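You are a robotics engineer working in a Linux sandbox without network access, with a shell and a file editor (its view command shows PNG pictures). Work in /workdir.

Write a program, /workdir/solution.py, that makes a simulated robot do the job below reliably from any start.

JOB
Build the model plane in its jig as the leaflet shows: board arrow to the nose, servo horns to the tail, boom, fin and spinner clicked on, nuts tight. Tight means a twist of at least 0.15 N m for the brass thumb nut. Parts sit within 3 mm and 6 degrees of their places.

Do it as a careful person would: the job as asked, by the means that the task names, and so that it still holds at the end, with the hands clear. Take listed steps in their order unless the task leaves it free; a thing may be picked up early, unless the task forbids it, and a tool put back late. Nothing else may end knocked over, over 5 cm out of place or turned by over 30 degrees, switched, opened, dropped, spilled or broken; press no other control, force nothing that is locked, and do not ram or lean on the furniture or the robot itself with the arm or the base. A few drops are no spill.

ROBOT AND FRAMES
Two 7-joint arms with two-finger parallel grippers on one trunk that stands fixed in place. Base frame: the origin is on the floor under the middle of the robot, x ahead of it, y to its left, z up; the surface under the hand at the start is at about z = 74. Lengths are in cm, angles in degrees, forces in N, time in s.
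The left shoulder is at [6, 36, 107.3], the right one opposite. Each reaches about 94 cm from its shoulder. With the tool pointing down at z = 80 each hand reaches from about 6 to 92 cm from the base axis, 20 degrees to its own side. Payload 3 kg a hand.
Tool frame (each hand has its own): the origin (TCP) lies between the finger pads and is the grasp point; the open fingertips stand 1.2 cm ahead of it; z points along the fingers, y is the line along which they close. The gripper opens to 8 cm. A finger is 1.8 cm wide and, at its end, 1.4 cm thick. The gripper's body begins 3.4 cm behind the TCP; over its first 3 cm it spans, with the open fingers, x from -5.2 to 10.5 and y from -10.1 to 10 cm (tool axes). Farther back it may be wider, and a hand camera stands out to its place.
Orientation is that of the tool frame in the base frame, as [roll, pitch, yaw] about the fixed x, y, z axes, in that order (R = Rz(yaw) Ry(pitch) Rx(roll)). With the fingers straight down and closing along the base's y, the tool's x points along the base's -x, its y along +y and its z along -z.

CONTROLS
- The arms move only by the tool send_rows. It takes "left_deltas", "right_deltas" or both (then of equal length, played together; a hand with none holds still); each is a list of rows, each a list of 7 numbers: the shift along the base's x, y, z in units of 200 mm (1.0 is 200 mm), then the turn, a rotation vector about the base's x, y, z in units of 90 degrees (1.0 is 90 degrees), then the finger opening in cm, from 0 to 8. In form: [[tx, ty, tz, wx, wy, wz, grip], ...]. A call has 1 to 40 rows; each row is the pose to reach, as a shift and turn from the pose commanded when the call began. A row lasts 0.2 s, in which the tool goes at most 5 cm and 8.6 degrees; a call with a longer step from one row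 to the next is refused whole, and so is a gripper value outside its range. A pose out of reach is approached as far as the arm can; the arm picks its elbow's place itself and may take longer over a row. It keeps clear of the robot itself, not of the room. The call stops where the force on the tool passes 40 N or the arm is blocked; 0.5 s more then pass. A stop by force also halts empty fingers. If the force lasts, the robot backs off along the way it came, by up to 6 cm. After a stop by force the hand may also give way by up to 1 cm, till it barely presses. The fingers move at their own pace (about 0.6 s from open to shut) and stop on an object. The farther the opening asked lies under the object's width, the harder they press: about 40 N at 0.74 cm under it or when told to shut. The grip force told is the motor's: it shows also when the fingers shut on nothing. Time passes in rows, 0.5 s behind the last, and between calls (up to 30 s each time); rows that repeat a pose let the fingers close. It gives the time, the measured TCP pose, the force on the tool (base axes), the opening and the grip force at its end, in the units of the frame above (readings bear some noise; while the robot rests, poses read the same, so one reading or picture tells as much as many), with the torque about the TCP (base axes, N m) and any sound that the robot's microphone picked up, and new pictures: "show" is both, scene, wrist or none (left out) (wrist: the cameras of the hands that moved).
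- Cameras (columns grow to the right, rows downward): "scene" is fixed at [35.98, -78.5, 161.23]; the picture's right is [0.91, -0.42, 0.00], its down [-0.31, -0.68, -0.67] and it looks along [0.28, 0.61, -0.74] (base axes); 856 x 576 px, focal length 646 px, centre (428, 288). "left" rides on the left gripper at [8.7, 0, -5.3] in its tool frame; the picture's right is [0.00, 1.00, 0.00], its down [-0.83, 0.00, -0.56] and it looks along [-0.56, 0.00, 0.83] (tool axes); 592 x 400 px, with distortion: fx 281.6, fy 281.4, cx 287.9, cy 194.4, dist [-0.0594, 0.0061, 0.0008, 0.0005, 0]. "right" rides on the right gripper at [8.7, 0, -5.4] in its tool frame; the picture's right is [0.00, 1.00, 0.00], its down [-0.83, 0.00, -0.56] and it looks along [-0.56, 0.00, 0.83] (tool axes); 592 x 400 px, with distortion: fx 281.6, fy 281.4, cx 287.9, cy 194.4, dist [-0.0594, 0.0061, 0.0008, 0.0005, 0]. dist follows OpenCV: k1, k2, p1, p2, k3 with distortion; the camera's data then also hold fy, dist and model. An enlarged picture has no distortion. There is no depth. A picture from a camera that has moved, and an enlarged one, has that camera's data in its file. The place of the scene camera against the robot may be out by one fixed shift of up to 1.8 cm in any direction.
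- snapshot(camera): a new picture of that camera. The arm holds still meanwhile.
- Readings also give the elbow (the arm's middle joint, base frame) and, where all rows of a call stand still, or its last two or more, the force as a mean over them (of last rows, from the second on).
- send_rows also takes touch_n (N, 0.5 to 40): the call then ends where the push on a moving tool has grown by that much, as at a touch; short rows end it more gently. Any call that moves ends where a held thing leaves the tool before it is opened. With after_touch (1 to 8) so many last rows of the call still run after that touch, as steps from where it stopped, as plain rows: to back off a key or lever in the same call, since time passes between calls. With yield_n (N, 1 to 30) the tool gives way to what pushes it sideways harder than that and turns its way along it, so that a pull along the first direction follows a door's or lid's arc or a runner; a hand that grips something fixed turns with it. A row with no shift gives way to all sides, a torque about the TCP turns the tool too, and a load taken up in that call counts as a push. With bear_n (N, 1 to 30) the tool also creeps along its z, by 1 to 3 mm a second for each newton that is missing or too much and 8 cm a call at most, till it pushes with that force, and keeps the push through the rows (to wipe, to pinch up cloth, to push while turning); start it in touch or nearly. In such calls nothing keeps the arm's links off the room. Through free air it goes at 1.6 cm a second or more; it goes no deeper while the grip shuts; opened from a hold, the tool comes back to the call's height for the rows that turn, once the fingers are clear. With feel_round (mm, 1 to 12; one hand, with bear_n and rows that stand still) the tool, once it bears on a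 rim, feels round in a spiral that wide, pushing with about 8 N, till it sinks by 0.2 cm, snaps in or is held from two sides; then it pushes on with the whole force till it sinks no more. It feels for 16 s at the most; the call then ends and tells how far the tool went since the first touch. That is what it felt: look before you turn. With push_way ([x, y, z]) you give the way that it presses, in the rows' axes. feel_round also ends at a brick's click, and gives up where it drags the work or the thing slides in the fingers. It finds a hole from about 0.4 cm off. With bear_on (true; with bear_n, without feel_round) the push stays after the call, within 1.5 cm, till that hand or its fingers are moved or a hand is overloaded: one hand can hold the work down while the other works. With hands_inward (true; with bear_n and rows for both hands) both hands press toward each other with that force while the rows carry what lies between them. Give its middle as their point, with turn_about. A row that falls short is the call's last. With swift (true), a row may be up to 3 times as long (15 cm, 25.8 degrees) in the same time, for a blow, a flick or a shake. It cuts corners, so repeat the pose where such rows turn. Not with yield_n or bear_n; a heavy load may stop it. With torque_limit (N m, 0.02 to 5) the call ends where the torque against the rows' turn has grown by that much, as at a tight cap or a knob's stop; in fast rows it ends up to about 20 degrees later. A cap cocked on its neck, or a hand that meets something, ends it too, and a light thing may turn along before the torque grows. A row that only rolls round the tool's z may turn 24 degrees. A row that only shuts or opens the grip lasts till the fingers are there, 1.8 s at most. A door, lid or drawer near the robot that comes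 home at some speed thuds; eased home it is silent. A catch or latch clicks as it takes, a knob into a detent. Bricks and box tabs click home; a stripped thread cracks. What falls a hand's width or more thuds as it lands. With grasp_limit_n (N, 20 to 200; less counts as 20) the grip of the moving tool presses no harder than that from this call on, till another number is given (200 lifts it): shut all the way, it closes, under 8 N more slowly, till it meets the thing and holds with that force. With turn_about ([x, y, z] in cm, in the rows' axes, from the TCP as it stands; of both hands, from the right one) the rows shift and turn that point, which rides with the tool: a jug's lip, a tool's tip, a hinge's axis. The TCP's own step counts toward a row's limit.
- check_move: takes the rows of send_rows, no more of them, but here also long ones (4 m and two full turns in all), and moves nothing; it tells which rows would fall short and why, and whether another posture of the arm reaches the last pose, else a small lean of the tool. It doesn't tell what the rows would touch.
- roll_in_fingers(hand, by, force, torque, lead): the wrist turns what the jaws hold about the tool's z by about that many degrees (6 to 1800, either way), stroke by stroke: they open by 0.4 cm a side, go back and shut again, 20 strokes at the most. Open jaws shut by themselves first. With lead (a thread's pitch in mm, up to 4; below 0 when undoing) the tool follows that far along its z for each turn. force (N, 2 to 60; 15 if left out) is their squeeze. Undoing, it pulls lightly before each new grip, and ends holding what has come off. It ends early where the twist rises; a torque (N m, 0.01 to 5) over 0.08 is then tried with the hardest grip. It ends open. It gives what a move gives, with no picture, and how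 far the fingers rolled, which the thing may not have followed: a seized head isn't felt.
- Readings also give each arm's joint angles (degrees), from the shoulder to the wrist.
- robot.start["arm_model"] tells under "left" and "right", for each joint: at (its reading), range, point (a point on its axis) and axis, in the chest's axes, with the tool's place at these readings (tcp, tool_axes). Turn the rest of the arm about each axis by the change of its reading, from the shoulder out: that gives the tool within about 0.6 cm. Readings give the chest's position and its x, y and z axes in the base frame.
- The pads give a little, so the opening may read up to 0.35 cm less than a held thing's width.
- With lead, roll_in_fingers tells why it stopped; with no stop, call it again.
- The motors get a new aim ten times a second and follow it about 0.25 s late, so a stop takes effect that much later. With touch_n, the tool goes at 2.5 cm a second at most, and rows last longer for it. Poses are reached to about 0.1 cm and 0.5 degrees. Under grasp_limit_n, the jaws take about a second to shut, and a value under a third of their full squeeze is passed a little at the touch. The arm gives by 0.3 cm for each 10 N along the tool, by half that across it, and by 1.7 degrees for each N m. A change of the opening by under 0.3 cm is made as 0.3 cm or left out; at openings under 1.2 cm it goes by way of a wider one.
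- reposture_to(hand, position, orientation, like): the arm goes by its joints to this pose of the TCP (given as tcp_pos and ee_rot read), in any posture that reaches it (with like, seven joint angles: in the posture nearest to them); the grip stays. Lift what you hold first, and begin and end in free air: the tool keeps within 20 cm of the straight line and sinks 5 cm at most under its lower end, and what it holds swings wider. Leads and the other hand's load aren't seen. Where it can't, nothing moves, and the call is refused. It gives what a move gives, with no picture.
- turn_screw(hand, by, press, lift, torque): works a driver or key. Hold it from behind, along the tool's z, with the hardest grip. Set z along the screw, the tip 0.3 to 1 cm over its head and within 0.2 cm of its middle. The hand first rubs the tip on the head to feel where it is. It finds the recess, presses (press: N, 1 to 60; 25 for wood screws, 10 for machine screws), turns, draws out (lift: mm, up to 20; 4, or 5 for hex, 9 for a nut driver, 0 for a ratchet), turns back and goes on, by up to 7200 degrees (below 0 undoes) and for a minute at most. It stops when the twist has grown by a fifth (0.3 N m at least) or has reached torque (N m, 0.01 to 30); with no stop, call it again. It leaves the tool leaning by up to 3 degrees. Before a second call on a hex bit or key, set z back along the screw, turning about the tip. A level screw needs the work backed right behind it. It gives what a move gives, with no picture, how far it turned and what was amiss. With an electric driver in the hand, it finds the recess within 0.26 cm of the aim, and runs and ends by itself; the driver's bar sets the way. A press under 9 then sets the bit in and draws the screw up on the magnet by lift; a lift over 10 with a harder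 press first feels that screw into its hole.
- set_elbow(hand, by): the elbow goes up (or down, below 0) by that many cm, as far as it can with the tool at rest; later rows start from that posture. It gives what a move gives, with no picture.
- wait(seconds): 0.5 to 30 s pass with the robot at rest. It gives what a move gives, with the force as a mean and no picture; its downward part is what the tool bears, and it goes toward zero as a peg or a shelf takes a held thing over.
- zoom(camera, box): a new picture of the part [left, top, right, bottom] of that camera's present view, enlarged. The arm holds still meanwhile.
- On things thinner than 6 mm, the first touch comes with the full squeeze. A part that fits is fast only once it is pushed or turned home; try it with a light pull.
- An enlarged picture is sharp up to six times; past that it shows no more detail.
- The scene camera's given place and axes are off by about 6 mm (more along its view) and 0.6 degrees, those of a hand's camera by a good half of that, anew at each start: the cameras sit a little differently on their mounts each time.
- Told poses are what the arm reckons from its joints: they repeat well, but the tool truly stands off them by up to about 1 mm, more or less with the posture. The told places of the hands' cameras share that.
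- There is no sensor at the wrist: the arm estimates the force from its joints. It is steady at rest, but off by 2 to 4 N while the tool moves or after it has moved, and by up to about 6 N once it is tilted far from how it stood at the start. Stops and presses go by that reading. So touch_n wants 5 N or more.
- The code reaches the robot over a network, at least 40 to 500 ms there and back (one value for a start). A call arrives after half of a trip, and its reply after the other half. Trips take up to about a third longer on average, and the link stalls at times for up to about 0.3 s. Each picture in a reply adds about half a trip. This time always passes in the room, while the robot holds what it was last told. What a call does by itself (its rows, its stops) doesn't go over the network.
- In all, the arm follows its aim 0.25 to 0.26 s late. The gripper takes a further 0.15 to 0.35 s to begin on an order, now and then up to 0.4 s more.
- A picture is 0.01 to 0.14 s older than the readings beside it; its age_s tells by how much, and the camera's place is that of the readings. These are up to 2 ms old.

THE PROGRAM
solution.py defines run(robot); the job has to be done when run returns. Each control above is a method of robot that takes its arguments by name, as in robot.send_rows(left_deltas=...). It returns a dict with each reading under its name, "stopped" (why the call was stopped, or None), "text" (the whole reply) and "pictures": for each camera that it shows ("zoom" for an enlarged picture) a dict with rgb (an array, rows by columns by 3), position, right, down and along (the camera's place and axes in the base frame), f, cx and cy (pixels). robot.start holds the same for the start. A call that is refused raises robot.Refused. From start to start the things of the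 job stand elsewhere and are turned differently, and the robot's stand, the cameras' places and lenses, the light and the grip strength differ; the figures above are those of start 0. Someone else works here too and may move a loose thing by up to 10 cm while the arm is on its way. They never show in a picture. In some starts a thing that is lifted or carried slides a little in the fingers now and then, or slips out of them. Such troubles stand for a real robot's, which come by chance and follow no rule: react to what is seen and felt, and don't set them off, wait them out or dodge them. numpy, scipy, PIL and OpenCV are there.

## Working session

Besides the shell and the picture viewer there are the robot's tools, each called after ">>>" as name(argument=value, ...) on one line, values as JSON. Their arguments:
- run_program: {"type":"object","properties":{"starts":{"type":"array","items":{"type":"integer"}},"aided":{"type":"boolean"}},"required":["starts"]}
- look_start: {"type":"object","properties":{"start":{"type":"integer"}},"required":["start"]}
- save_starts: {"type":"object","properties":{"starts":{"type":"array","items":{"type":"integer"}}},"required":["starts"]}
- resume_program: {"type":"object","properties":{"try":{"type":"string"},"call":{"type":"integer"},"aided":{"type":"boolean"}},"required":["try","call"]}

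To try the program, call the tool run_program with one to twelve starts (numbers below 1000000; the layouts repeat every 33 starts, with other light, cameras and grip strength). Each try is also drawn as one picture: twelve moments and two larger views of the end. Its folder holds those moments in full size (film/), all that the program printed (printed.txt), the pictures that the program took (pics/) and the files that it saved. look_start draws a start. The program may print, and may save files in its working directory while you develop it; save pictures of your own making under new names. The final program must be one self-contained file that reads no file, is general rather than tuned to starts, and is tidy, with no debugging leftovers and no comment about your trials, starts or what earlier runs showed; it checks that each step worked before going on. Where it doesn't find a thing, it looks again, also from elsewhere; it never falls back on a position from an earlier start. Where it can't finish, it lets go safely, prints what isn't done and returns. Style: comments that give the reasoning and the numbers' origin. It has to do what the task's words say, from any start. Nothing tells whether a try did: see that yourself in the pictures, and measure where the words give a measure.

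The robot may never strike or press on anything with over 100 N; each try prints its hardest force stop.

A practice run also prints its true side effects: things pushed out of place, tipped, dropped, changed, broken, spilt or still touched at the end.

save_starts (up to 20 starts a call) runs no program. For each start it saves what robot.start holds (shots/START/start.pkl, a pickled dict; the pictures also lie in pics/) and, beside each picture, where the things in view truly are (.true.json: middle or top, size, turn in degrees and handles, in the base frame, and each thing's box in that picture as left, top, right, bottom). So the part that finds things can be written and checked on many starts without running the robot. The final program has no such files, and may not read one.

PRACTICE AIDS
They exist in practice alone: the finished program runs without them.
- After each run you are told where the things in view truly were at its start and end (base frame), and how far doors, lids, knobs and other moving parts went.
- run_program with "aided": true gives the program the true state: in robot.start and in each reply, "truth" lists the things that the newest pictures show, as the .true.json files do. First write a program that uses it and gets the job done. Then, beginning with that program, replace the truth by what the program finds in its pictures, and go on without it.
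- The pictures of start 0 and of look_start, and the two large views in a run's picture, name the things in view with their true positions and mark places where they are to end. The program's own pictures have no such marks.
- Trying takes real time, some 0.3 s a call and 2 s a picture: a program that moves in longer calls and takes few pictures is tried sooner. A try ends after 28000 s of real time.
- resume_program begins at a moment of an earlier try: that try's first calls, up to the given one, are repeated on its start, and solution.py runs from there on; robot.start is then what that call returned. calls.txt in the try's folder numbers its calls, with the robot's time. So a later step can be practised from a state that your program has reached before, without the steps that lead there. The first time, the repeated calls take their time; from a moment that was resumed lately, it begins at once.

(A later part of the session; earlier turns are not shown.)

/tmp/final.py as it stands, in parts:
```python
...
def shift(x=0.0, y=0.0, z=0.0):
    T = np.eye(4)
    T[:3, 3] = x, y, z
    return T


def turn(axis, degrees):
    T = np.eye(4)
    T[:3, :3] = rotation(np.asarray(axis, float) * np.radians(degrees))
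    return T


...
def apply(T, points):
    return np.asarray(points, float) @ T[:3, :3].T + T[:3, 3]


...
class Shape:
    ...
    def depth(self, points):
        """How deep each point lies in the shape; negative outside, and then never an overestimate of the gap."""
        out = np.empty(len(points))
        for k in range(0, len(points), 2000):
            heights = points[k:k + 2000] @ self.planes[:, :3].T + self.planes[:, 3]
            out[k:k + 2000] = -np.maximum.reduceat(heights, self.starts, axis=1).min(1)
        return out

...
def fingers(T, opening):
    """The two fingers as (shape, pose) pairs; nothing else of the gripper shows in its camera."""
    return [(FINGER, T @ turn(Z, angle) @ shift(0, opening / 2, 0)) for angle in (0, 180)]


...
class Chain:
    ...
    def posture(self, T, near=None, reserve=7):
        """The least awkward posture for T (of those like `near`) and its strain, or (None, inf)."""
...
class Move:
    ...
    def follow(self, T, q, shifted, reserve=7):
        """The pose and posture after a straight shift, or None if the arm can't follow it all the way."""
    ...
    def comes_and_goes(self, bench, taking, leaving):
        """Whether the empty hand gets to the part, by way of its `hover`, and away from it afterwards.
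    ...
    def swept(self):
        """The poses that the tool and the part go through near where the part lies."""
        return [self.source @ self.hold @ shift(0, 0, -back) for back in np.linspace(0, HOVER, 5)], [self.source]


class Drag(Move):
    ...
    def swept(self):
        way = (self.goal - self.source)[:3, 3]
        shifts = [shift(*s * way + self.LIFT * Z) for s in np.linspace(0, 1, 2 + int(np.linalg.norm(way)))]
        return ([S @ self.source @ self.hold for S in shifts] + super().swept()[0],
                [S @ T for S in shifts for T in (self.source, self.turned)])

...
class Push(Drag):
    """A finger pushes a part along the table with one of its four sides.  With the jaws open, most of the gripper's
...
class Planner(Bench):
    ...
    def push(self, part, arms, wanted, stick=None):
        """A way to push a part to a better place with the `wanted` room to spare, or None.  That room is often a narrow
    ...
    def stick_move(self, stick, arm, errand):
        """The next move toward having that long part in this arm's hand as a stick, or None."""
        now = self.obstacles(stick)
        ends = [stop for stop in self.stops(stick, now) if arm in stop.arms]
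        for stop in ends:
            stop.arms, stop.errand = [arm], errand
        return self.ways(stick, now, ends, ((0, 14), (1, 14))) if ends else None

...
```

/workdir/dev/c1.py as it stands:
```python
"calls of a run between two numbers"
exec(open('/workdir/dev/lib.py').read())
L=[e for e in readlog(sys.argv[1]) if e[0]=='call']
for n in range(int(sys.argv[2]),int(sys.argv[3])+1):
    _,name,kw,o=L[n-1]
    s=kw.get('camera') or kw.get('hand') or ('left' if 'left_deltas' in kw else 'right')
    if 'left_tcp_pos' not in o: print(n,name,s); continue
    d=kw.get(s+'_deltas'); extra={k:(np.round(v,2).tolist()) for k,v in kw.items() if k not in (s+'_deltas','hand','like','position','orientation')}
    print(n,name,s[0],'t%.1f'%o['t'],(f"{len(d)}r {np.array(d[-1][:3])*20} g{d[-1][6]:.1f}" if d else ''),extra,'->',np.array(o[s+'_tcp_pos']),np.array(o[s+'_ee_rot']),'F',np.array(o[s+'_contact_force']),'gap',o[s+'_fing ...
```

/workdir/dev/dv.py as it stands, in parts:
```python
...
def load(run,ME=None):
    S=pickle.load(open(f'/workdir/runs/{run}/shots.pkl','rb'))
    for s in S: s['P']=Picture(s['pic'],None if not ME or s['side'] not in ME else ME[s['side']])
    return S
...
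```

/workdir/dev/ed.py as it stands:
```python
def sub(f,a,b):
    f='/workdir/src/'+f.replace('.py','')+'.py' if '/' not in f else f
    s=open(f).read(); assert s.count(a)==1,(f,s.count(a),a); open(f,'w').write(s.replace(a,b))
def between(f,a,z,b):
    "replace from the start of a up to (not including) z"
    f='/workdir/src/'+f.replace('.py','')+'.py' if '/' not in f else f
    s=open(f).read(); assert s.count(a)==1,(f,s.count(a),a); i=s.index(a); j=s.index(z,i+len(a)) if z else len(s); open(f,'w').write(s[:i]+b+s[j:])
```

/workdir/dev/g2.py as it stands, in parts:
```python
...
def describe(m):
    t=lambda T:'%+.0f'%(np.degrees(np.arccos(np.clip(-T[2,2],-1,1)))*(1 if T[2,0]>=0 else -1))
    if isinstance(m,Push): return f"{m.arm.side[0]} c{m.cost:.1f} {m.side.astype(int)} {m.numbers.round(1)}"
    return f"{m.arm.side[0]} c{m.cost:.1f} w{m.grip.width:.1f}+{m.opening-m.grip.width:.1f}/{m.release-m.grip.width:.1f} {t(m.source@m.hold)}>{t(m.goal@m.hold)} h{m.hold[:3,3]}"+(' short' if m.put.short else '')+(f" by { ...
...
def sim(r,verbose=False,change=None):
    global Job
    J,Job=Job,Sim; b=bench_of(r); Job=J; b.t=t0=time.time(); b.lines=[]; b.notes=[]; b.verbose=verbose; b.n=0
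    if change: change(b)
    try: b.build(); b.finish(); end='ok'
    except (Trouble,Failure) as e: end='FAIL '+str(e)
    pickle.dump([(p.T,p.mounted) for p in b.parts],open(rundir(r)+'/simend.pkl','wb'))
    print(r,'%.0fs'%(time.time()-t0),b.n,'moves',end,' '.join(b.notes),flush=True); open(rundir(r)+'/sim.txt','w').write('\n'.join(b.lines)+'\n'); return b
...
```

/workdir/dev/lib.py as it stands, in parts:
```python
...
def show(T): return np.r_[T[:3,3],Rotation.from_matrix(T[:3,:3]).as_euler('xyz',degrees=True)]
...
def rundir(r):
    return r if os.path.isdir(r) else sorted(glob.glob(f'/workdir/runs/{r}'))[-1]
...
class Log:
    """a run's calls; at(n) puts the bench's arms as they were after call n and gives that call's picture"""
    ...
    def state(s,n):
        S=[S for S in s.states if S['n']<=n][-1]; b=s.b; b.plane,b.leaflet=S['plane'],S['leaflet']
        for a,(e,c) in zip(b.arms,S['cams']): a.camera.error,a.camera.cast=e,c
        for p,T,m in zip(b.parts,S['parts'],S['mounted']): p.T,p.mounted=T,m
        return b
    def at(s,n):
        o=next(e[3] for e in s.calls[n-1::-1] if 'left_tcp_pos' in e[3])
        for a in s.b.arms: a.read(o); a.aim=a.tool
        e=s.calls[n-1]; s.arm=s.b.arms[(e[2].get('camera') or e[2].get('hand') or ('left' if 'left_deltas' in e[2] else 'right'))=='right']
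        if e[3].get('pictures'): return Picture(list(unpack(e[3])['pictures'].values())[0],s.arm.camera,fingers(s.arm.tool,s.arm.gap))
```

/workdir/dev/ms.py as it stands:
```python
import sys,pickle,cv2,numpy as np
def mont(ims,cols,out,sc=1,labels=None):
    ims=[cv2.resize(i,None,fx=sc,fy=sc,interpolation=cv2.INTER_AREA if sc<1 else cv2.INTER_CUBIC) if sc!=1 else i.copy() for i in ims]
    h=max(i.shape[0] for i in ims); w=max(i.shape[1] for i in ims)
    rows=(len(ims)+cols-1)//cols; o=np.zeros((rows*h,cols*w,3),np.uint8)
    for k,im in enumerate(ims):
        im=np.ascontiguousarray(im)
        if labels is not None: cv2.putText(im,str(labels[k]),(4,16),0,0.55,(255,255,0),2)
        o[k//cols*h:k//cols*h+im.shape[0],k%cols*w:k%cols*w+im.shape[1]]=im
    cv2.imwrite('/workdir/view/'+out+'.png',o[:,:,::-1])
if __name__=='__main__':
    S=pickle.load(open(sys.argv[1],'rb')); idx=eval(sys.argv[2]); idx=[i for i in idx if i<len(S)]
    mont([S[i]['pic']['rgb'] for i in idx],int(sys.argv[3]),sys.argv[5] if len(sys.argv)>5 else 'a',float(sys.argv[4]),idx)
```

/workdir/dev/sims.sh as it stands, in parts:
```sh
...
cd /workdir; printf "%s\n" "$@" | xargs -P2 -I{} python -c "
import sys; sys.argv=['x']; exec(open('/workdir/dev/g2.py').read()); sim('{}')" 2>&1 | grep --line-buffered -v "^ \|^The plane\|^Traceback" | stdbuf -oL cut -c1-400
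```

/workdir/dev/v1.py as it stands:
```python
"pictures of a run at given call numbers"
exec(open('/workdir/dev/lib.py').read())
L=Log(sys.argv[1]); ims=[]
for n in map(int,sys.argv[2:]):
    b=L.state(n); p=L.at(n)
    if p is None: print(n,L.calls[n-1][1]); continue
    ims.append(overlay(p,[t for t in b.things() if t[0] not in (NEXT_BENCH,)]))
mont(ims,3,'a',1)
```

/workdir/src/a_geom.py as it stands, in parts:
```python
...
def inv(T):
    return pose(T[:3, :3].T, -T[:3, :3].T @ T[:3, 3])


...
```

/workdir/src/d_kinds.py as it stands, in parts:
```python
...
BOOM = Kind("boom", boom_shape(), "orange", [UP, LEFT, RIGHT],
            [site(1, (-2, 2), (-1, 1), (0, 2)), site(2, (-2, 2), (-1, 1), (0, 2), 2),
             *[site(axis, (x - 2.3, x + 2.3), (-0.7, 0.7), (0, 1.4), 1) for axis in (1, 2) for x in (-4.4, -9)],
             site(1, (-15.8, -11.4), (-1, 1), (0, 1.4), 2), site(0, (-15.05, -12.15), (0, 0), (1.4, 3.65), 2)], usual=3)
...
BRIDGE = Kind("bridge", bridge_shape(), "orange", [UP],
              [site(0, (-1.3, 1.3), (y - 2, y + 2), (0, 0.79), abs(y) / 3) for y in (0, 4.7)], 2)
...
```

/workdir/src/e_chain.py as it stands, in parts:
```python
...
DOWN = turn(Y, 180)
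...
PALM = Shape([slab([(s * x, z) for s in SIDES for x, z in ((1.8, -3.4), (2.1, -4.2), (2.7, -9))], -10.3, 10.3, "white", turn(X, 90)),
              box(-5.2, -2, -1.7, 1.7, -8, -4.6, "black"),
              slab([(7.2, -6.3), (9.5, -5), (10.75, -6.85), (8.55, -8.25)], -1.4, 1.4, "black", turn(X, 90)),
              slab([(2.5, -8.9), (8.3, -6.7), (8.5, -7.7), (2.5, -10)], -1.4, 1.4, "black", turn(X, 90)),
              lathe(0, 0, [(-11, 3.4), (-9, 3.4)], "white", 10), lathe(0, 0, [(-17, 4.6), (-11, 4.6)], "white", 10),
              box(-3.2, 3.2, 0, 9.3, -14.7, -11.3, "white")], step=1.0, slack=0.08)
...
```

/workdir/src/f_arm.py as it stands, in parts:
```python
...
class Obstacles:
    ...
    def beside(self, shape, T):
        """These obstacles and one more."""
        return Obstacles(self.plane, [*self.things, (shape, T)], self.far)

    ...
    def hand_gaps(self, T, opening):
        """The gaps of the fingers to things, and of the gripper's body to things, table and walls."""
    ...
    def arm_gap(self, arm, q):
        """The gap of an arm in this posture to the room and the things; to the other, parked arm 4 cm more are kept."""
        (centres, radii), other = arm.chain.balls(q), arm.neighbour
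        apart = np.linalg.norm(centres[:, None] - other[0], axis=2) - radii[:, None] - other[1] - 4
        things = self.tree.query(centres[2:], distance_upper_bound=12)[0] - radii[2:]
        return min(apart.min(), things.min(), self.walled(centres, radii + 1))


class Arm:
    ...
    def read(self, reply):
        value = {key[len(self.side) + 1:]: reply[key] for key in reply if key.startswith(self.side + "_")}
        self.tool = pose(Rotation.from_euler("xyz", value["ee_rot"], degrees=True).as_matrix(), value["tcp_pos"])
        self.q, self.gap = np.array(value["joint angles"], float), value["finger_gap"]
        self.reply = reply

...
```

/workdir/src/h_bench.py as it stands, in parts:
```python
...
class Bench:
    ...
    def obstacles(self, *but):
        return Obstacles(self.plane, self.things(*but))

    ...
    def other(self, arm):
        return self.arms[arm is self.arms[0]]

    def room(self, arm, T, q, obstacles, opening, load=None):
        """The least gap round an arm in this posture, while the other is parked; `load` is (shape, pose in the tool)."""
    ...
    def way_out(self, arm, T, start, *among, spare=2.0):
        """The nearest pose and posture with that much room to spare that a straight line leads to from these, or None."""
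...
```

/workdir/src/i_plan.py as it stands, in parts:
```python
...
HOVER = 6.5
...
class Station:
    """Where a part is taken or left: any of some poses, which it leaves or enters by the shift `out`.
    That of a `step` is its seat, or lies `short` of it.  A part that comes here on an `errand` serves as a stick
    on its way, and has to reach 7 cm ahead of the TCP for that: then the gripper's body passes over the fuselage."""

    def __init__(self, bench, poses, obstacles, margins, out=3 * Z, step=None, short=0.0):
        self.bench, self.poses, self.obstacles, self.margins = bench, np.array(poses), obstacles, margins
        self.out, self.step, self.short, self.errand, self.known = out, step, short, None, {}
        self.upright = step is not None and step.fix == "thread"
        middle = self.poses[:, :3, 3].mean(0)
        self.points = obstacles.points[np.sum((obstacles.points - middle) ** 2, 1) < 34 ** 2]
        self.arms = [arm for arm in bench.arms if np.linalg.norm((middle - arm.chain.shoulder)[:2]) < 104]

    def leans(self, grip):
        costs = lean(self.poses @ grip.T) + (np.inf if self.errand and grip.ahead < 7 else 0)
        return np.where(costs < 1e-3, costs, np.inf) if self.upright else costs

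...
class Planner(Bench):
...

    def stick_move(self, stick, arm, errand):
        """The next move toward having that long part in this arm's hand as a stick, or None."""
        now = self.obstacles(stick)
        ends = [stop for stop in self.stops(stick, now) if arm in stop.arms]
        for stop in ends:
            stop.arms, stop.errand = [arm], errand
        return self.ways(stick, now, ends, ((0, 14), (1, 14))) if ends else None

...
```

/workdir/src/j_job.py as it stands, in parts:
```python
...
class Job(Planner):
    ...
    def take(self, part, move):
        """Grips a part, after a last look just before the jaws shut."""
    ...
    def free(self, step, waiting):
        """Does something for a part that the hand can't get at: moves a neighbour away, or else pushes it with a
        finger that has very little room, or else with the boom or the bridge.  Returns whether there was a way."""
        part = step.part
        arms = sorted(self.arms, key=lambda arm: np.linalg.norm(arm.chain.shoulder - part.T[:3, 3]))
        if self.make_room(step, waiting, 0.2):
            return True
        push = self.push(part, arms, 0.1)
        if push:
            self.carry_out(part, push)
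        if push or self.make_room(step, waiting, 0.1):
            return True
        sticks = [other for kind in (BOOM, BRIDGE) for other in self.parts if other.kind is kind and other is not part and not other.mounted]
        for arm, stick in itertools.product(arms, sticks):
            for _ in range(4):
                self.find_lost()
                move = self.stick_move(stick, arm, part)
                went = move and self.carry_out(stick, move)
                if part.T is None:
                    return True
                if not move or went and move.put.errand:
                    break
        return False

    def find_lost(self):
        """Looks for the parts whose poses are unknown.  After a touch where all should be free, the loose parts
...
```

```bash
cd /workdir; awk '$1>=225' runs/044_start170/log.txt | grep -v "  sight\|  hold\|  shut\|  base\|  seat\|  in \|  down" | sed 's/np.float64//g' | cut -c1-170; grep "spinner" runs/044_start170/log.txt | head -2 | rev | cut -c1-70 | rev; grep -h "spinner\|pushes" runs/039_start137/log.txt | sed 's/np.float64//g' | grep -v merit | cut -c1-170
```

```text
228 bridge drag l c4.1 w3.5+1.2/1.2 -20>-20 h[-0.18  5.38  1.61] by [-12.56   3.36]
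241   drawn None
250 bridge             merit 0.73 0.97/0.65 [  80.51   38.95   74.03    0.      0.06 -127.93]
250 thumb nut move l c3.0 w2.4+0.6/0.7 +20>+20 h[0.81 0.   1.75]
267 motor drag r c2.7 w3.1+1.2/1.2 +10>+10 h[-0.05  0.18  2.69] by [-1.5 -2.6]
277   drawn None
287 motor              merit 0.24 0.72/0.65 0.70/0.64 0.66/0.27 [ 82.83 -13.62  74.09  -0.01  -0.03 119.13]
287 motor move r c1.8 w2.8+0.6/0.7 -10>-10 h[0.24 0.   2.52]
305   pushes [((8.2), (0.58)), ((8.0), (0.56)), ((8.0), (0.55)), ((7.9), (0.57)), ((7.7), (0.54))]
305 propeller push l c1.0 [ 0 -1  0] [159.3   1.8  -3.    3.9   0.2  -0.1   7.2]
314   pushed None
323 propeller          merit 0.62 0.90/0.63 [  81.31   10.1    73.96   -0.      0.04 -178.28]
323 propeller          merit 0.03 0.60/0.21 [69.22 15.05 74.09  0.   -0.   96.14]
323 propeller move l c0.7 w1.5+1.2/0.7 +10>+10 h[-0.18  0.    1.53]
341   pushes [((-5.2), (-0.43)), ((-9.0), (-0.73)), ((-9.8), (-0.82)), ((-10.3), (-0.85)), ((-10.9), (-0.99))]
341   pushes [((3.7), (0.03)), ((3.4), (0.14)), ((3.2), (0.13)), ((2.5), (0.16)), ((0.1), (-0.21))]
341   pushes [((-3.8), (-0.34)), ((-8.7), (-0.69)), ((-9.9), (-0.94)), ((-9.9), (-0.82)), ((-12.7), (-1.18))]
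341   pushes [((5.0), (0.16)), ((4.5), (0.13)), ((3.8), (0.07)), ((1.6), (-0.05)), ((-0.4), (-0.25))]
341 spinner blocked by red-tipped wing
341 red-tipped wing move r c0.4 w1.8+1.2/0.7 -0>-0 h[-1.54  0.    1.95]
362   pushes [((4.4), (0.11)), ((4.3), (0.09)), ((4.0), (0.06)), ((3.9), (0.08)), ((3.4), (0.17))]
362   pushes [((3.8), (0.08)), ((3.6), (0.05)), ((3.4), (0.15)), ((2.8), (-0.01)), ((1.0), (-0.09))]
362   pushes [((4.4), (0.1)), ((4.4), (0.09)), ((4.3), (0.08)), ((4.1), (0.12)), ((4.0), (0.14))]
362 spinner push r c2.3 [ 0 -1  0] [-1.4 18.4  2.3  3.6  0.9  0.3 12. ]
370   pushed stopped in row 10 (right hand): the force on the tool changed by as much as was asked; the commanded pose now lies on the row's line, as far along as the too
379 spinner            merit 0.24 0.91/0.53 0.92/0.41 0.85/0.37 0.90/0.41 0.91/0.39 0.91/0.41 0.91/0.42 0.91/0.38 0.91/0.38 0.91/0.45 0.91/0.50 0.91/0.37 0.91/0.53 0.91/0
381 spinner            merit 0.24 0.77/0.59 0.78/0.45 0.75/0.43 0.77/0.46 0.77/0.46 0.77/0.49 0.77/0.48 0.77/0.39 0.77/0.42 0.77/0.42 0.77/0.38 0.77/0.58 0.77/0.58 0.77/0
387   aloft spinner 0.57 0.69/357 [   9.15    6.42    1.16 -180.     82.    168.52] None 0.19350128838140424
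387   pushes [((-2.7), (-0.3)), ((-2.8), (-0.36)), ((-3.0), (-0.37)), ((-3.2), (-0.32)), ((-3.3), (-0.35))]
387   pushes [((-2.9), (-0.4)), ((-3.1), (-0.34)), ((-3.1), (-0.38)), ((-3.2), (-0.39)), ((-5.1), (-0.54))]
387   pushes [((-2.6), (-0.34)), ((-3.0), (-0.35)), ((-3.0), (-0.42)), ((-3.7), (-0.41)), ((-3.8), (-0.4))]
387   pushes [((-2.4), (-0.32)), ((-2.8), (-0.37)), ((-3.1), (-0.37)), ((-3.2), (-0.4)), ((-3.3), (-0.42))]
387 boom move l c5.6 w2.9+0.6/0.7 -10>+66 h[-13.6    0.97   3.31]
407 boom stick r c0.8 w2.0+1.2/0.7 -30>-30 h[0.41 0.   1.71]
412   TROUBLE it isn't where it was
417 boom               merit 0.47 0.94/0.60 0.92/0.48 0.88/0.42 0.86/0.44 0.86/0.41 0.86/0.39 [ 43.91 -33.67  74.04   0.03   0.   -35.57]
417 boom stick r c0.7 w2.0+1.2/0.7 -30>-30 h[0.38 0.   1.66]
430   pushes [((1.8), (-0.15)), ((1.3), (-0.2)), ((1.2), (-0.21)), ((-3.3), (-0.61)), ((-3.6), (-0.59))]
437 boom move l c0.1 w2.0+1.2/0.7 +0>-0 h[0.   0.   1.45]
455 boom stick l c0.9 w2.0+1.2/0.7 -30>-30 h[0.38 0.   1.66]
469   pushes [((-4.3), (-0.69)), ((-4.5), (-0.69)), ((-4.5), (-0.7)), ((-4.6), (-0.7)), ((-4.7), (-0.74))]
285   pushes [((8.2), (0.58)), ((8.1), (0.53)), ((8.1), (0.58)), ((8.0), (0.53)), ((7.9), (0.58))]
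320   pushes [((-6.9), (-0.57)), ((-10.3), (-0.96)), ((-11.0), (-1.04)), ((-11.7), (-1.04)), ((-12.5), (-1.21))]
320   pushes [((3.3), (0.12)), ((2.8), (0.06)), ((2.6), (-0.03)), ((1.1), (-0.09)), ((1.1), (-0.13))]
320   pushes [((-8.8), (-0.77)), ((-9.7), (-0.92)), ((-9.7), (-0.94)), ((-9.8), (-0.92)), ((-12.5), (-1.09))]
320   pushes [((4.6), (0.09)), ((4.2), (0.14)), ((3.3), (0.21)), ((0.7), (0.03)), ((0.4), (-0.13))]
320 spinner blocked by red-tipped wing
339   pushes [((4.7), (0.1)), ((4.6), (0.14)), ((4.0), (0.06)), ((3.0), (0.08)), ((-1.2), (-0.36))]
339   pushes [((4.6), (0.11)), ((4.5), (0.12)), ((3.6), (0.14)), ((3.5), (0.07)), ((3.3), (0.03))]
339   pushes [((4.6), (0.11)), ((4.1), (0.09)), ((3.8), (0.05)), ((3.7), (0.08)), ((3.2), (0.0))]
339 spinner push r c1.8 [ 0 -1  0] [-2.2 20.2  5.6  3.1  0.5  0.1 10.8]
719 spinner mount r c4.0 w2.2+0.6/0.7 +49>+40 h[-0.59  0.    1.63]bash: rev: command not found
bash: rev: command not found
```

View /workdir/runs/044_start170/film.png

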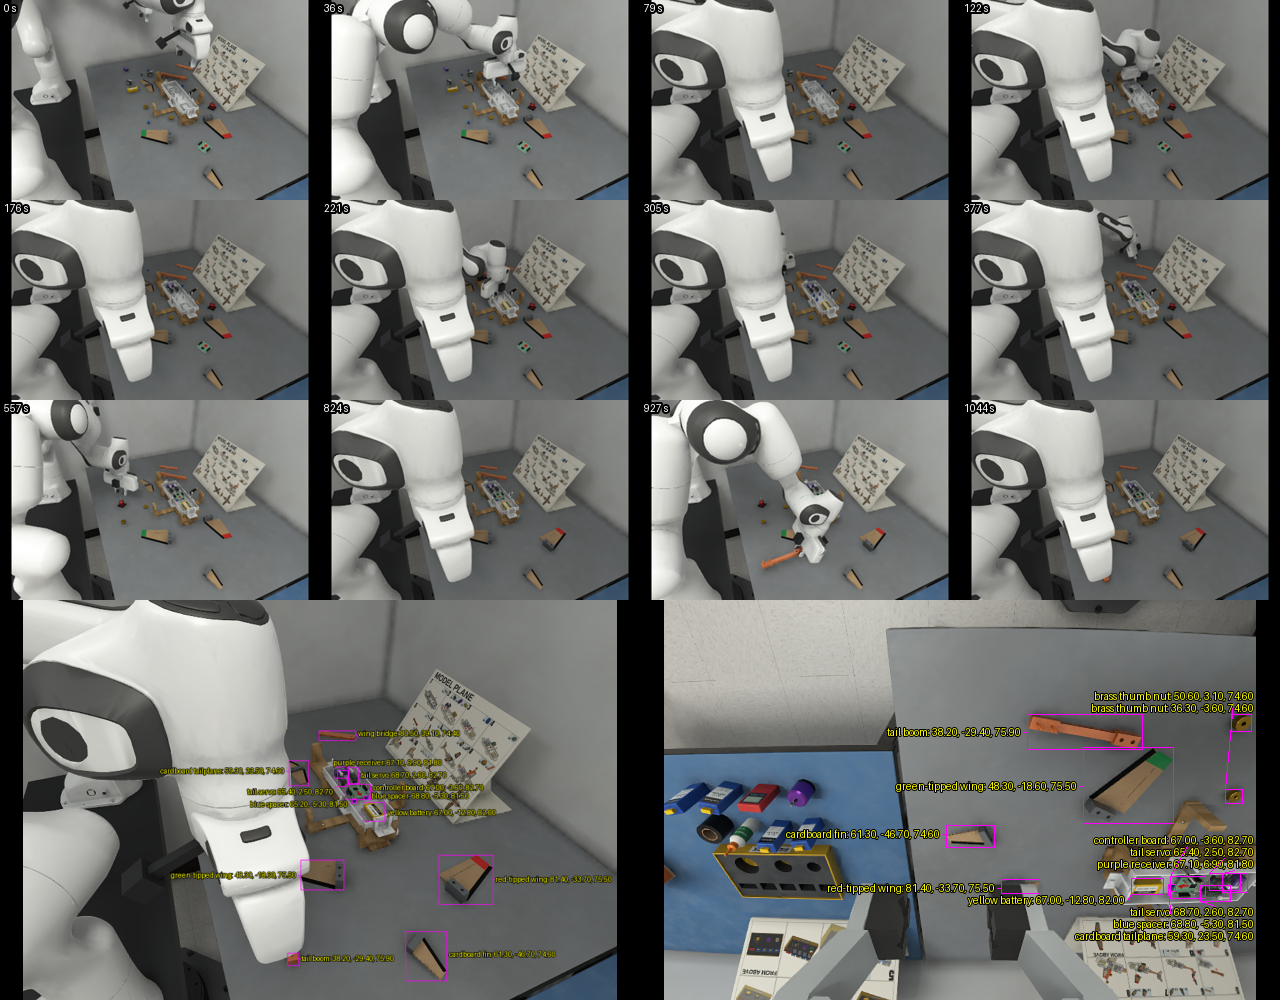

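```bash
cd /workdir; python dev/c1.py 044_start170 363 374 | cut -c1-230; python - <<'E'
exec(open('/workdir/dev/lib.py').read())
L=Log('044_start170'); b=L.state(362); sp=b.parts[-1]
print('spinner',show(inv(b.plane)@sp.T),apply(inv(b.plane)@sp.T,sp.shape.middle), 'axis', (inv(b.plane)@sp.T)[:3,2])
for n in (369,370,371):
    L.at(n); a=L.arm; print(n,show(inv(b.plane)@a.tool),[apply(inv(b.plane)@F,(0,.7,1.2)) for _,F in fingers(a.tool,a.gap)])
    print('  gaps',b.obstacles(sp).hand_gaps(a.tool,a.gap))
    o=b.obstacles(sp); loc=apply(inv(a.tool),o.points); d=PALM.depth(loc); k=d.argmax(); print('  palm nearest',loc[k],apply(inv(b.plane),o.points[k]), o.arm_gap(a,a.q))
E
python dev/v1.py 044_start170 366 367 377 379 381 383 385 387
```

```text
363 send_rows r t734.7 1r [0.  0.  1.3] g2.5 {} -> [ 75.27 -34.95  80.72] [179.9   0.1  99.8] F [ 2.3 -0.8 -2. ] gap 2.48  
364 reposture_to r t737.2  {} -> [ 76.36 -12.63  84.04] [177.6 -18.4 179.5] F [ 2.8  0.9 -2.9] gap 2.48  
365 send_rows r t738.1 1r [ 0.   0.  -1.3] g2.5 {} -> [ 76.36 -12.68  82.78] [177.5 -18.4 179.5] F [ 2.6  0.4 -2.5] gap 2.48  
366 send_rows r t739.9 1r [0. 0. 0.] g7.3 {} -> [ 76.34 -12.69  82.74] [177.5 -18.4 179.5] F [ 2.3  0.1 -3.1] gap 7.23  
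367 zoom right
368 send_rows r t741.6 3r [-1.11  0.23 -3.32] g7.3 {} -> [ 75.24 -12.45  79.49] [177.5 -18.4 179.5] F [ 1.1 -0.3 -4.1] gap 7.23  
369 send_rows r t743.9 8r [-0.94  0.14 -2.84] g7.3 {'touch_n': 8} -> [ 74.31 -12.37  76.59] [177.5 -18.4 179.5] F [ 2.3 -0.1 -4. ] gap 7.23  
370 send_rows r t747.0 21r [ -0.29 -12.03   0.  ] g7.3 {'touch_n': 8} -> [ 74.22 -16.81  76.76] [177.1 -18.2 179.6] F [ 1.6  0.7 -0.4] gap 7.26 stopped in row 10 (right hand): the force on the tool changed by as mu 
371 send_rows r t747.9 1r [0.01 0.4  0.  ] g7.3 {} -> [ 74.23 -16.44  76.6 ] [177.6 -18.4 179.4] F [-0.3 -1.2 -0.7] gap 7.23  
372 send_rows r t749.8 6r [ 1.07 -0.18  3.1 ] g7.3 {} -> [ 75.28 -16.59  79.67] [177.6 -18.4 179.5] F [ 2.5 -1.4 -1.8] gap 7.23  
373 send_rows r t751.6 3r [0.  0.  3.3] g7.3 {} -> [ 75.26 -16.58  82.93] [177.6 -18.4 179.5] F [ 1.2 -1.1 -3.5] gap 7.23  
374 reposture_to r t755.8  {} -> [ 29.99 -50.01 111.97] [ 180.    -0.2 -179.9] F [ 2.5 -0.3 -1.8] gap 7.23  
spinner [   5.84    6.53    1.25 -180.     82.04 -171.84] [7.25 6.74 1.05] axis [ 0.98  0.14 -0.14]
369 [  8.79   7.33   2.49 177.5  -18.4  -90.53] [array([4.42, 7.05, 1.53]), array([13.05,  6.85,  1.17])]
  gaps (np.float64(0.6567664623260498), np.float64(0.2446548754155491))
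  palm nearest [ 2.34  3.47 -4.17] [5.5  6.5  7.33] 1.2576321107073705
370 [ 13.23   7.24   2.66 177.1  -18.2  -90.43] [array([8.84, 6.96, 1.73]), array([17.49,  6.76,  1.31])]
  gaps (np.float64(0.980695629119873), np.float64(0.2507095608596117))
  palm nearest [ 2.21  7.93 -3.79] [5.5  6.5  7.33] 1.3204260516211406
371 [ 12.86   7.25   2.5  177.6  -18.4  -90.63] [array([8.5 , 6.97, 1.53]), array([17.12,  6.77,  1.19])]
  gaps (np.float64(1.1646195888519286), np.float64(0.26248786149911396))
  palm nearest [ 9.51 -0.03 -4.69] [13.   -0.29  9.95] 1.2616388896512793
366 send_rows
```

View /workdir/view/a.png

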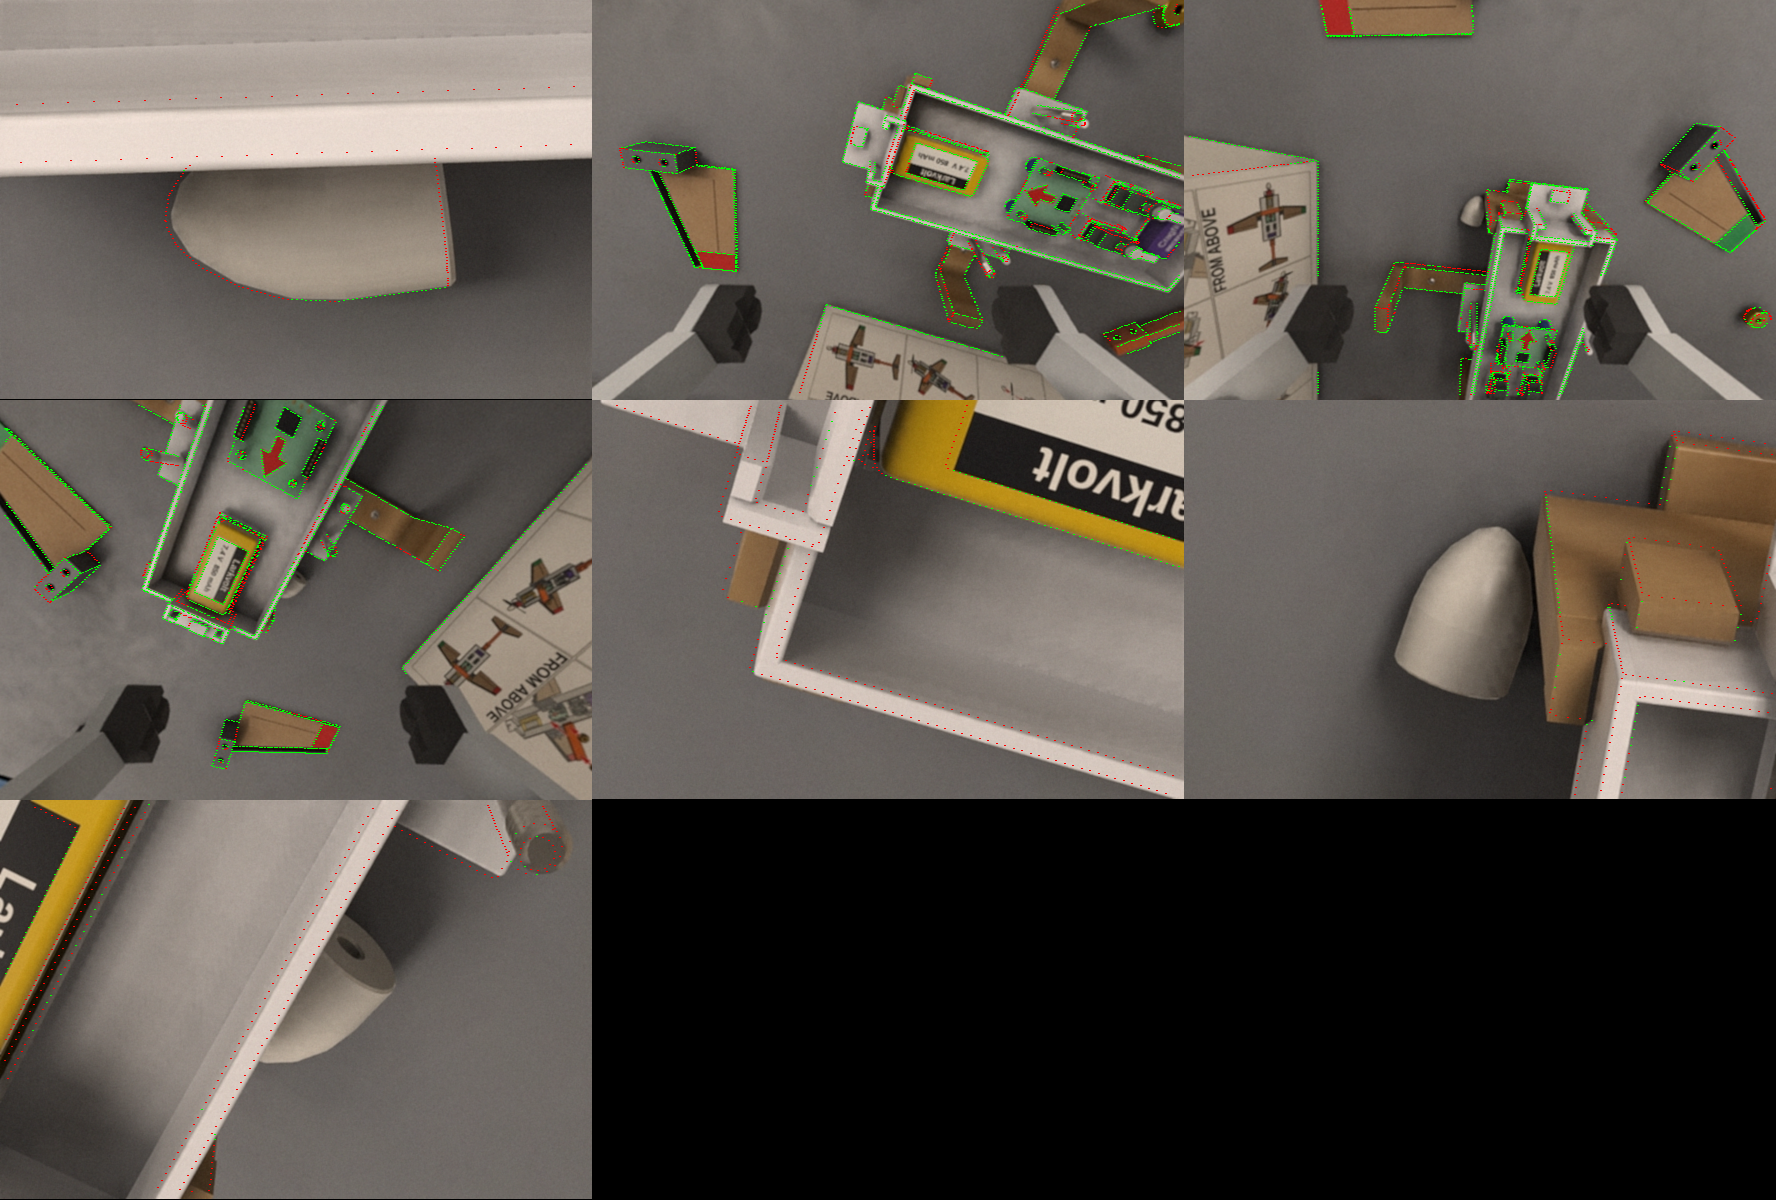

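```bash
cd /workdir; cat > /tmp/a.py <<'E'
import sys; args=sys.argv[1:]; sys.argv=['x']; exec(open('/workdir/dev/g2.py').read())
L=Log('044_start170'); b=L.state(470); sp=b.parts[-1]; L.at(478)
for a in b.arms: a.aim=a.tool=a.parking; a.q=a.parked
b.log=lambda *w: print(*[str(x).replace('np.float64','') for x in w])
print(show(inv(b.plane)@sp.T))
boom=[p for p in b.parts if p.kind is BOOM][0]; boom.T=None
arm=b.arms[1]; arm.gap=1.9
for ang in map(int,args):
    # tool leaning by ang over the flat boom, tail ahead
    for flip in (0,180):
        hold=shift(0.4,0,1.6)@turn(Y,ang)@turn(Z,flip)@DOWN
        t=time.time(); print('lean',ang,flip,'ahead',apply(inv(hold),BOOM.shape.points)[:,2].max().round(1),'tail in tool',apply(inv(hold),(-15,0,.7)))
        p=b.push(sp,[arm],0.05,(BOOM.shape,inv(hold))); print('  ',p and describe(p),round(time.time()-t))
E
python /tmp/a.py 30 50 > /tmp/o1 2>&1 & python /tmp/a.py 40 60 > /tmp/o2 2>&1; wait; cat /tmp/o1 /tmp/o2
```

```text
[   9.13    6.42    1.23 -180.     83.    168.52]
lean 30 0 ahead 9.5 tail in tool [12.89  0.    8.48]
  pushes [((1.9), (-0.13)), ((1.7), (-0.13)), ((1.7), (-0.15)), ((1.7), (-0.13)), ((1.6), (-0.13))]
   None 62
lean 30 180 ahead 9.5 tail in tool [-12.89   0.     8.48]
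  pushes [((1.9), (-0.13)), ((1.7), (-0.14)), ((1.6), (-0.15)), ((1.6), (-0.14)), ((1.6), (-0.16))]
   None 60
lean 50 0 ahead 13.4 tail in tool [ 9.21  0.   12.38]
  pushes [((6.2), (0.27)), ((6.0), (0.26)), ((5.9), (0.23)), ((5.9), (0.22)), ((5.7), (0.23))]
   None 65
lean 50 180 ahead 13.4 tail in tool [-9.21  0.   12.38]
  pushes [((6.2), (0.27)), ((6.1), (0.26)), ((6.0), (0.25)), ((6.0), (0.24)), ((5.6), (0.2))]
   None 55
[   9.13    6.42    1.23 -180.     83.    168.52]
lean 40 0 ahead 11.6 tail in tool [11.22  0.   10.59]
  pushes [((3.6), (0.0)), ((3.6), (-0.0)), ((3.2), (-0.02)), ((2.8), (-0.04)), ((2.6), (-0.08))]
   None 65
lean 40 180 ahead 11.6 tail in tool [-11.22   0.    10.59]
  pushes [((2.9), (-0.04)), ((2.4), (-0.1)), ((2.1), (-0.09)), ((2.1), (-0.09)), ((1.7), (-0.07))]
   None 63
lean 60 0 ahead 14.8 tail in tool [ 6.92  0.   13.79]
  pushes [((7.3), (0.4)), ((7.3), (0.39)), ((6.9), (0.33)), ((6.8), (0.33)), ((6.8), (0.32))]
   r c2.5 [-1  0  0] [-74.5  24.   -2.2  -0.1   0.4   0.4   7.4] 69
lean 60 180 ahead 14.8 tail in tool [-6.92  0.   13.79]
  pushes [((7.5), (0.39)), ((7.4), (0.39)), ((7.2), (0.37)), ((6.8), (0.33)), ((5.5), (0.22))]
   r c2.3 [1 0 0] [107.7 -21.9   3.2  -2.4   0.5   0.4   5.9] 56
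```

```bash
cd /workdir; python - <<'E'
exec(open('/workdir/dev/ed.py').read())
sub('i_plan','''    That of a `step` is its seat, or lies `short` of it.  A part that comes here on an `errand` serves as a stick
    on its way, and has to reach 7 cm ahead of the TCP for that: then the gripper's body passes over the fuselage."""''',
'''    That of a `step` is its seat, or lies `short` of it.  A part that comes here on an `errand` serves as a stick
    on its way, and has to reach so far `ahead` of the TCP for that."""''')
sub('i_plan','self.out, self.step, self.short, self.errand, self.known = out, step, short, None, {}','self.out, self.step, self.short, self.errand, self.ahead, self.known = out, step, short, None, -np.inf, {}')
sub('i_plan','(np.inf if self.errand and grip.ahead < 7 else 0)','(np.inf if grip.ahead < self.ahead else 0)')
sub('i_plan','''    def stick_move(self, stick, arm, errand):''','''    def stick_move(self, stick, arm, ahead, errand):''')
sub('i_plan','stop.arms, stop.errand = [arm], errand','stop.arms, stop.ahead, stop.errand = [arm], ahead, errand')
sub('j_job','''        sticks = [other for kind in (BOOM, BRIDGE) for other in self.parts if other.kind is kind and other is not part and not other.mounted]
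        for arm, stick in itertools.product(arms, sticks):
            for _ in range(4):
                self.find_lost()
                move = self.stick_move(stick, arm, part)
''','''        sticks = [other for other in self.parts if other.kind in (BOOM, BRIDGE) and other is not part and not other.mounted]
        # A stick that reaches 14 cm ahead of the TCP can stand upright; with 7 cm the gripper still clears the fuselage.
        for ahead, arm, stick in itertools.product((14, 7), arms, sticks):
            for _ in range(4):
                self.find_lost()
                move = self.stick_move(stick, arm, ahead, part)
''')
E
cat /tmp/t.py; python /tmp/t.py 044_start170 387 2>&1 | sed 's/np.float64//g' | cut -c1-170 | head -30
```

```text
exec(open('/workdir/dev/g2.py').read())
def from_state(r,n):
    def change(b):
        S=[S for S in pickle.load(open(rundir(r)+'/states.pkl','rb')) if S['n']<=n and all(T is not None for T in S['parts'])][-1]
        for p,T,m in zip(b.parts,S['parts'],S['mounted']): p.T,p.mounted=T,m
    return change
sim(sys.argv[1],False,from_state(sys.argv[1],int(sys.argv[2])))
The plane is built.
044_start170 157s 16 moves ok [131s spinner push r c2.0] [2s boom move l c5.6]
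```

```bash
cd /workdir; cat > /tmp/a.py <<'E'
import sys; sys.argv=['x']; exec(open('/workdir/dev/g2.py').read())
r='044_start170'; SS=pickle.load(open(rundir(r)+'/states.pkl','rb'))
def change(b):
    S=[S for S in SS if S['n']<=362][-1]; S2=[S for S in SS if S['n']<=410][-1]
    for p,T,m in zip(b.parts,S['parts'],S['mounted']): p.T,p.mounted=T,m
    b.parts[-1].T=S2['parts'][-1]
sim(r,True,change)
E
timeout 570 python /tmp/a.py 2>&1 | sed 's/np.float64//g' | cut -c1-170 | head -40
```

```text
48.3s   pushes [((-1.7), (-0.31)), ((-2.7), (-0.36)), ((-3.0), (-0.33)), ((-3.0), (-0.34)), ((-3.1), (-0.37))]
35.6s   pushes [((-1.9), (-0.36)), ((-2.6), (-0.35)), ((-3.0), (-0.4)), ((-3.2), (-0.4)), ((-3.3), (-0.42))]
43.0s   pushes [((-1.9), (-0.31)), ((-1.9), (-0.34)), ((-3.0), (-0.37)), ((-3.3), (-0.34)), ((-3.3), (-0.38))]
40.0s   pushes [((-1.9), (-0.32)), ((-2.9), (-0.35)), ((-3.2), (-0.37)), ((-3.3), (-0.38)), ((-3.6), (-0.37))]
90.4s boom move l c5.6 w2.9+0.6/0.7 -10>+66 h[-13.6    0.97   3.31]
 1.1s boom stick r c0.8 w2.0+1.2/0.7 -30>-30 h[0.41 0.   1.71]
65.9s   pushes [((1.8), (-0.14)), ((1.8), (-0.14)), ((1.7), (-0.14)), ((1.4), (-0.17)), ((1.2), (-0.17))]
10.9s boom move l c0.1 w2.0+1.2/0.7 -0>-0 h[0.   0.   1.45]
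 1.2s boom stick l c0.9 w2.0+1.2/0.7 -30>-30 h[0.38 0.   1.66]
60.0s   pushes [((-4.3), (-0.7)), ((-4.4), (-0.67)), ((-4.5), (-0.67)), ((-4.6), (-0.7)), ((-4.6), (-0.73))]
044_start170 404s 4 moves FAIL the spinner lies where no hand can take it [48s pushes] [36s pushes] [43s pushes] [40s pushes] [90s boom move l c5.6] [1s boom stick r c0.8
```

```bash
cd /workdir; cat > /tmp/a.py <<'E'
import sys; args=sys.argv[1:]; sys.argv=['x']; exec(open('/workdir/dev/g2.py').read())
L=Log('044_start170'); b=L.state(470); sp=b.parts[-1]; L.at(478)
for a in b.arms: a.aim=a.tool=a.parking; a.q=a.parked
b.log=lambda *w: print(*[str(x).replace('np.float64','') for x in w])
boom=[p for p in b.parts if p.kind is BOOM][0]; boom.T=None
arm=b.arms[1]; arm.gap=1.9
def works(self,bench):
    start, way = self.source @ self.hold, (self.goal - self.source)[:3, 3]
    taking = start, self.arm.chain.posture(start, reserve=2)[0]
    leaving = self.follow(*taking, way, 2)
    out=[describe(self),None if taking[1] is None else taking[1].round(),bool(leaving),min(self.room(self.take.obstacles, tool) for tool in self.swept()[0]).round(2)]
    if leaving:
        hover, back = (self.follow(T, q, -cm * T[:3, 2], 2) for (T, q), cm in ((taking, HOVER), (leaving, HOVER / 2)))
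        out+=[bool(hover),bool(back)]
        if hover: out+=[bool(bench.way_out(arm,*hover,self.take.obstacles.beside(self.shape, self.source),self.opening,self.stick))]
        if back: out+=[bool(bench.way_out(arm,*back,self.take.obstacles.beside(self.shape, self.goal),self.opening,self.stick))]
        out+=[self.comes_and_goes(bench, taking, leaving)]
    print(*out); return False
Push.works=works
hold=shift(0.4,0,1.6)@turn(Y,50)@turn(Z,int(args[0]))@DOWN
p=b.push(sp,[arm],0.05,(BOOM.shape,inv(hold)))
E
python /tmp/a.py 0 > /tmp/o1 2>&1 & python /tmp/a.py 180 > /tmp/o2 2>&1; wait; cat /tmp/o1 /tmp/o2
```

```text
  pushes [((6.3), (0.27)), ((6.1), (0.26)), ((6.0), (0.26)), ((5.8), (0.25)), ((5.7), (0.23))]
r c2.0 [-1  0  0] [-71.8  19.7  -4.   -3.1   0.5   0.3   5.8] [ 4. 51.  4. 74. 17. 63. 71.] True -0.1 True True True True True
r c2.0 [-1  0  0] [-72.6  19.8  -4.3   0.5   0.5   0.3   6.2] [ 5. 51.  3. 74. 18. 64. 71.] True -0.11 True True True True True
r c2.1 [-1  0  0] [-70.4  20.1  -5.5   2.9   0.5   0.3   6.5] [ 4. 54.  4. 69. 16. 67. 71.] True -0.11 True True True True True
r c2.3 [-1  0  0] [-67.9  19.9  -5.5  -0.9   0.4   0.3   9. ] [ 9. 56. -3. 66. 21. 70. 67.] True -0.06 True True True True True
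r c2.0 [-1  0  0] [-66.7  19.9  -6.1   3.3   0.4   0.3   6.2] [ 9. 57. -2. 63. 20. 72. 67.] True -0.07 True True True True True
r c1.6 [-1  0  0] [-71.   16.3  -4.9   0.1   0.4   0.2   6.2] [10. 51. -2. 73. 18. 65. 71.] True -0.08 True True True True True
r c1.9 [-1  0  0] [-76.1   3.1  -3.2   0.    1.    0.4   5.9] [12. 43.  0. 82.  3. 58. 87.] True -0.17 True True True True True
  pushes [((6.3), (0.27)), ((6.1), (0.26)), ((6.0), (0.25)), ((6.0), (0.23)), ((5.9), (0.24))]
r c2.0 [1 0 0] [107.7 -19.7   4.    0.8   0.5   0.3   5.8] [   5.   51.    4.   74.   18.   63. -109.] True -0.1 True True True True True
r c2.0 [1 0 0] [103.7 -19.2   2.   -2.2   0.5   0.3   5.9] [   7.   47.    0.   82.   22.   57. -109.] True -0.1 True True True True True
r c2.0 [1 0 0] [112.4 -19.6   6.1   4.    0.4   0.3   6.3] [  10.   56.   -4.   64.   22.   72. -113.] True -0.09 True True True True True
r c1.8 [1 0 0] [105.9 -16.1   3.5  -1.6   0.5   0.3   6.4] [   5.   48.    4.   79.   14.   60. -105.] True -0.2 True True True True True
r c1.9 [1 0 0] [104.3 -16.6   2.7   1.2   0.5   0.3   7.2] [   5.   47.    4.   81.   16.   58. -105.] True -0.19 True True True True True
r c1.7 [1 0 0] [104.8 -15.8   3.1  -2.2   0.5   0.2   6. ] [   7.   47.    2.   80.   16.   59. -105.] True -0.21 True True True True True
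r c1.7 [1 0 0] [104.7 -13.2   3.5  -1.7   0.6   0.2   6. ] [  12.   47.   -4.   80.   18.   60. -105.] True -0.27 True True True True True
```

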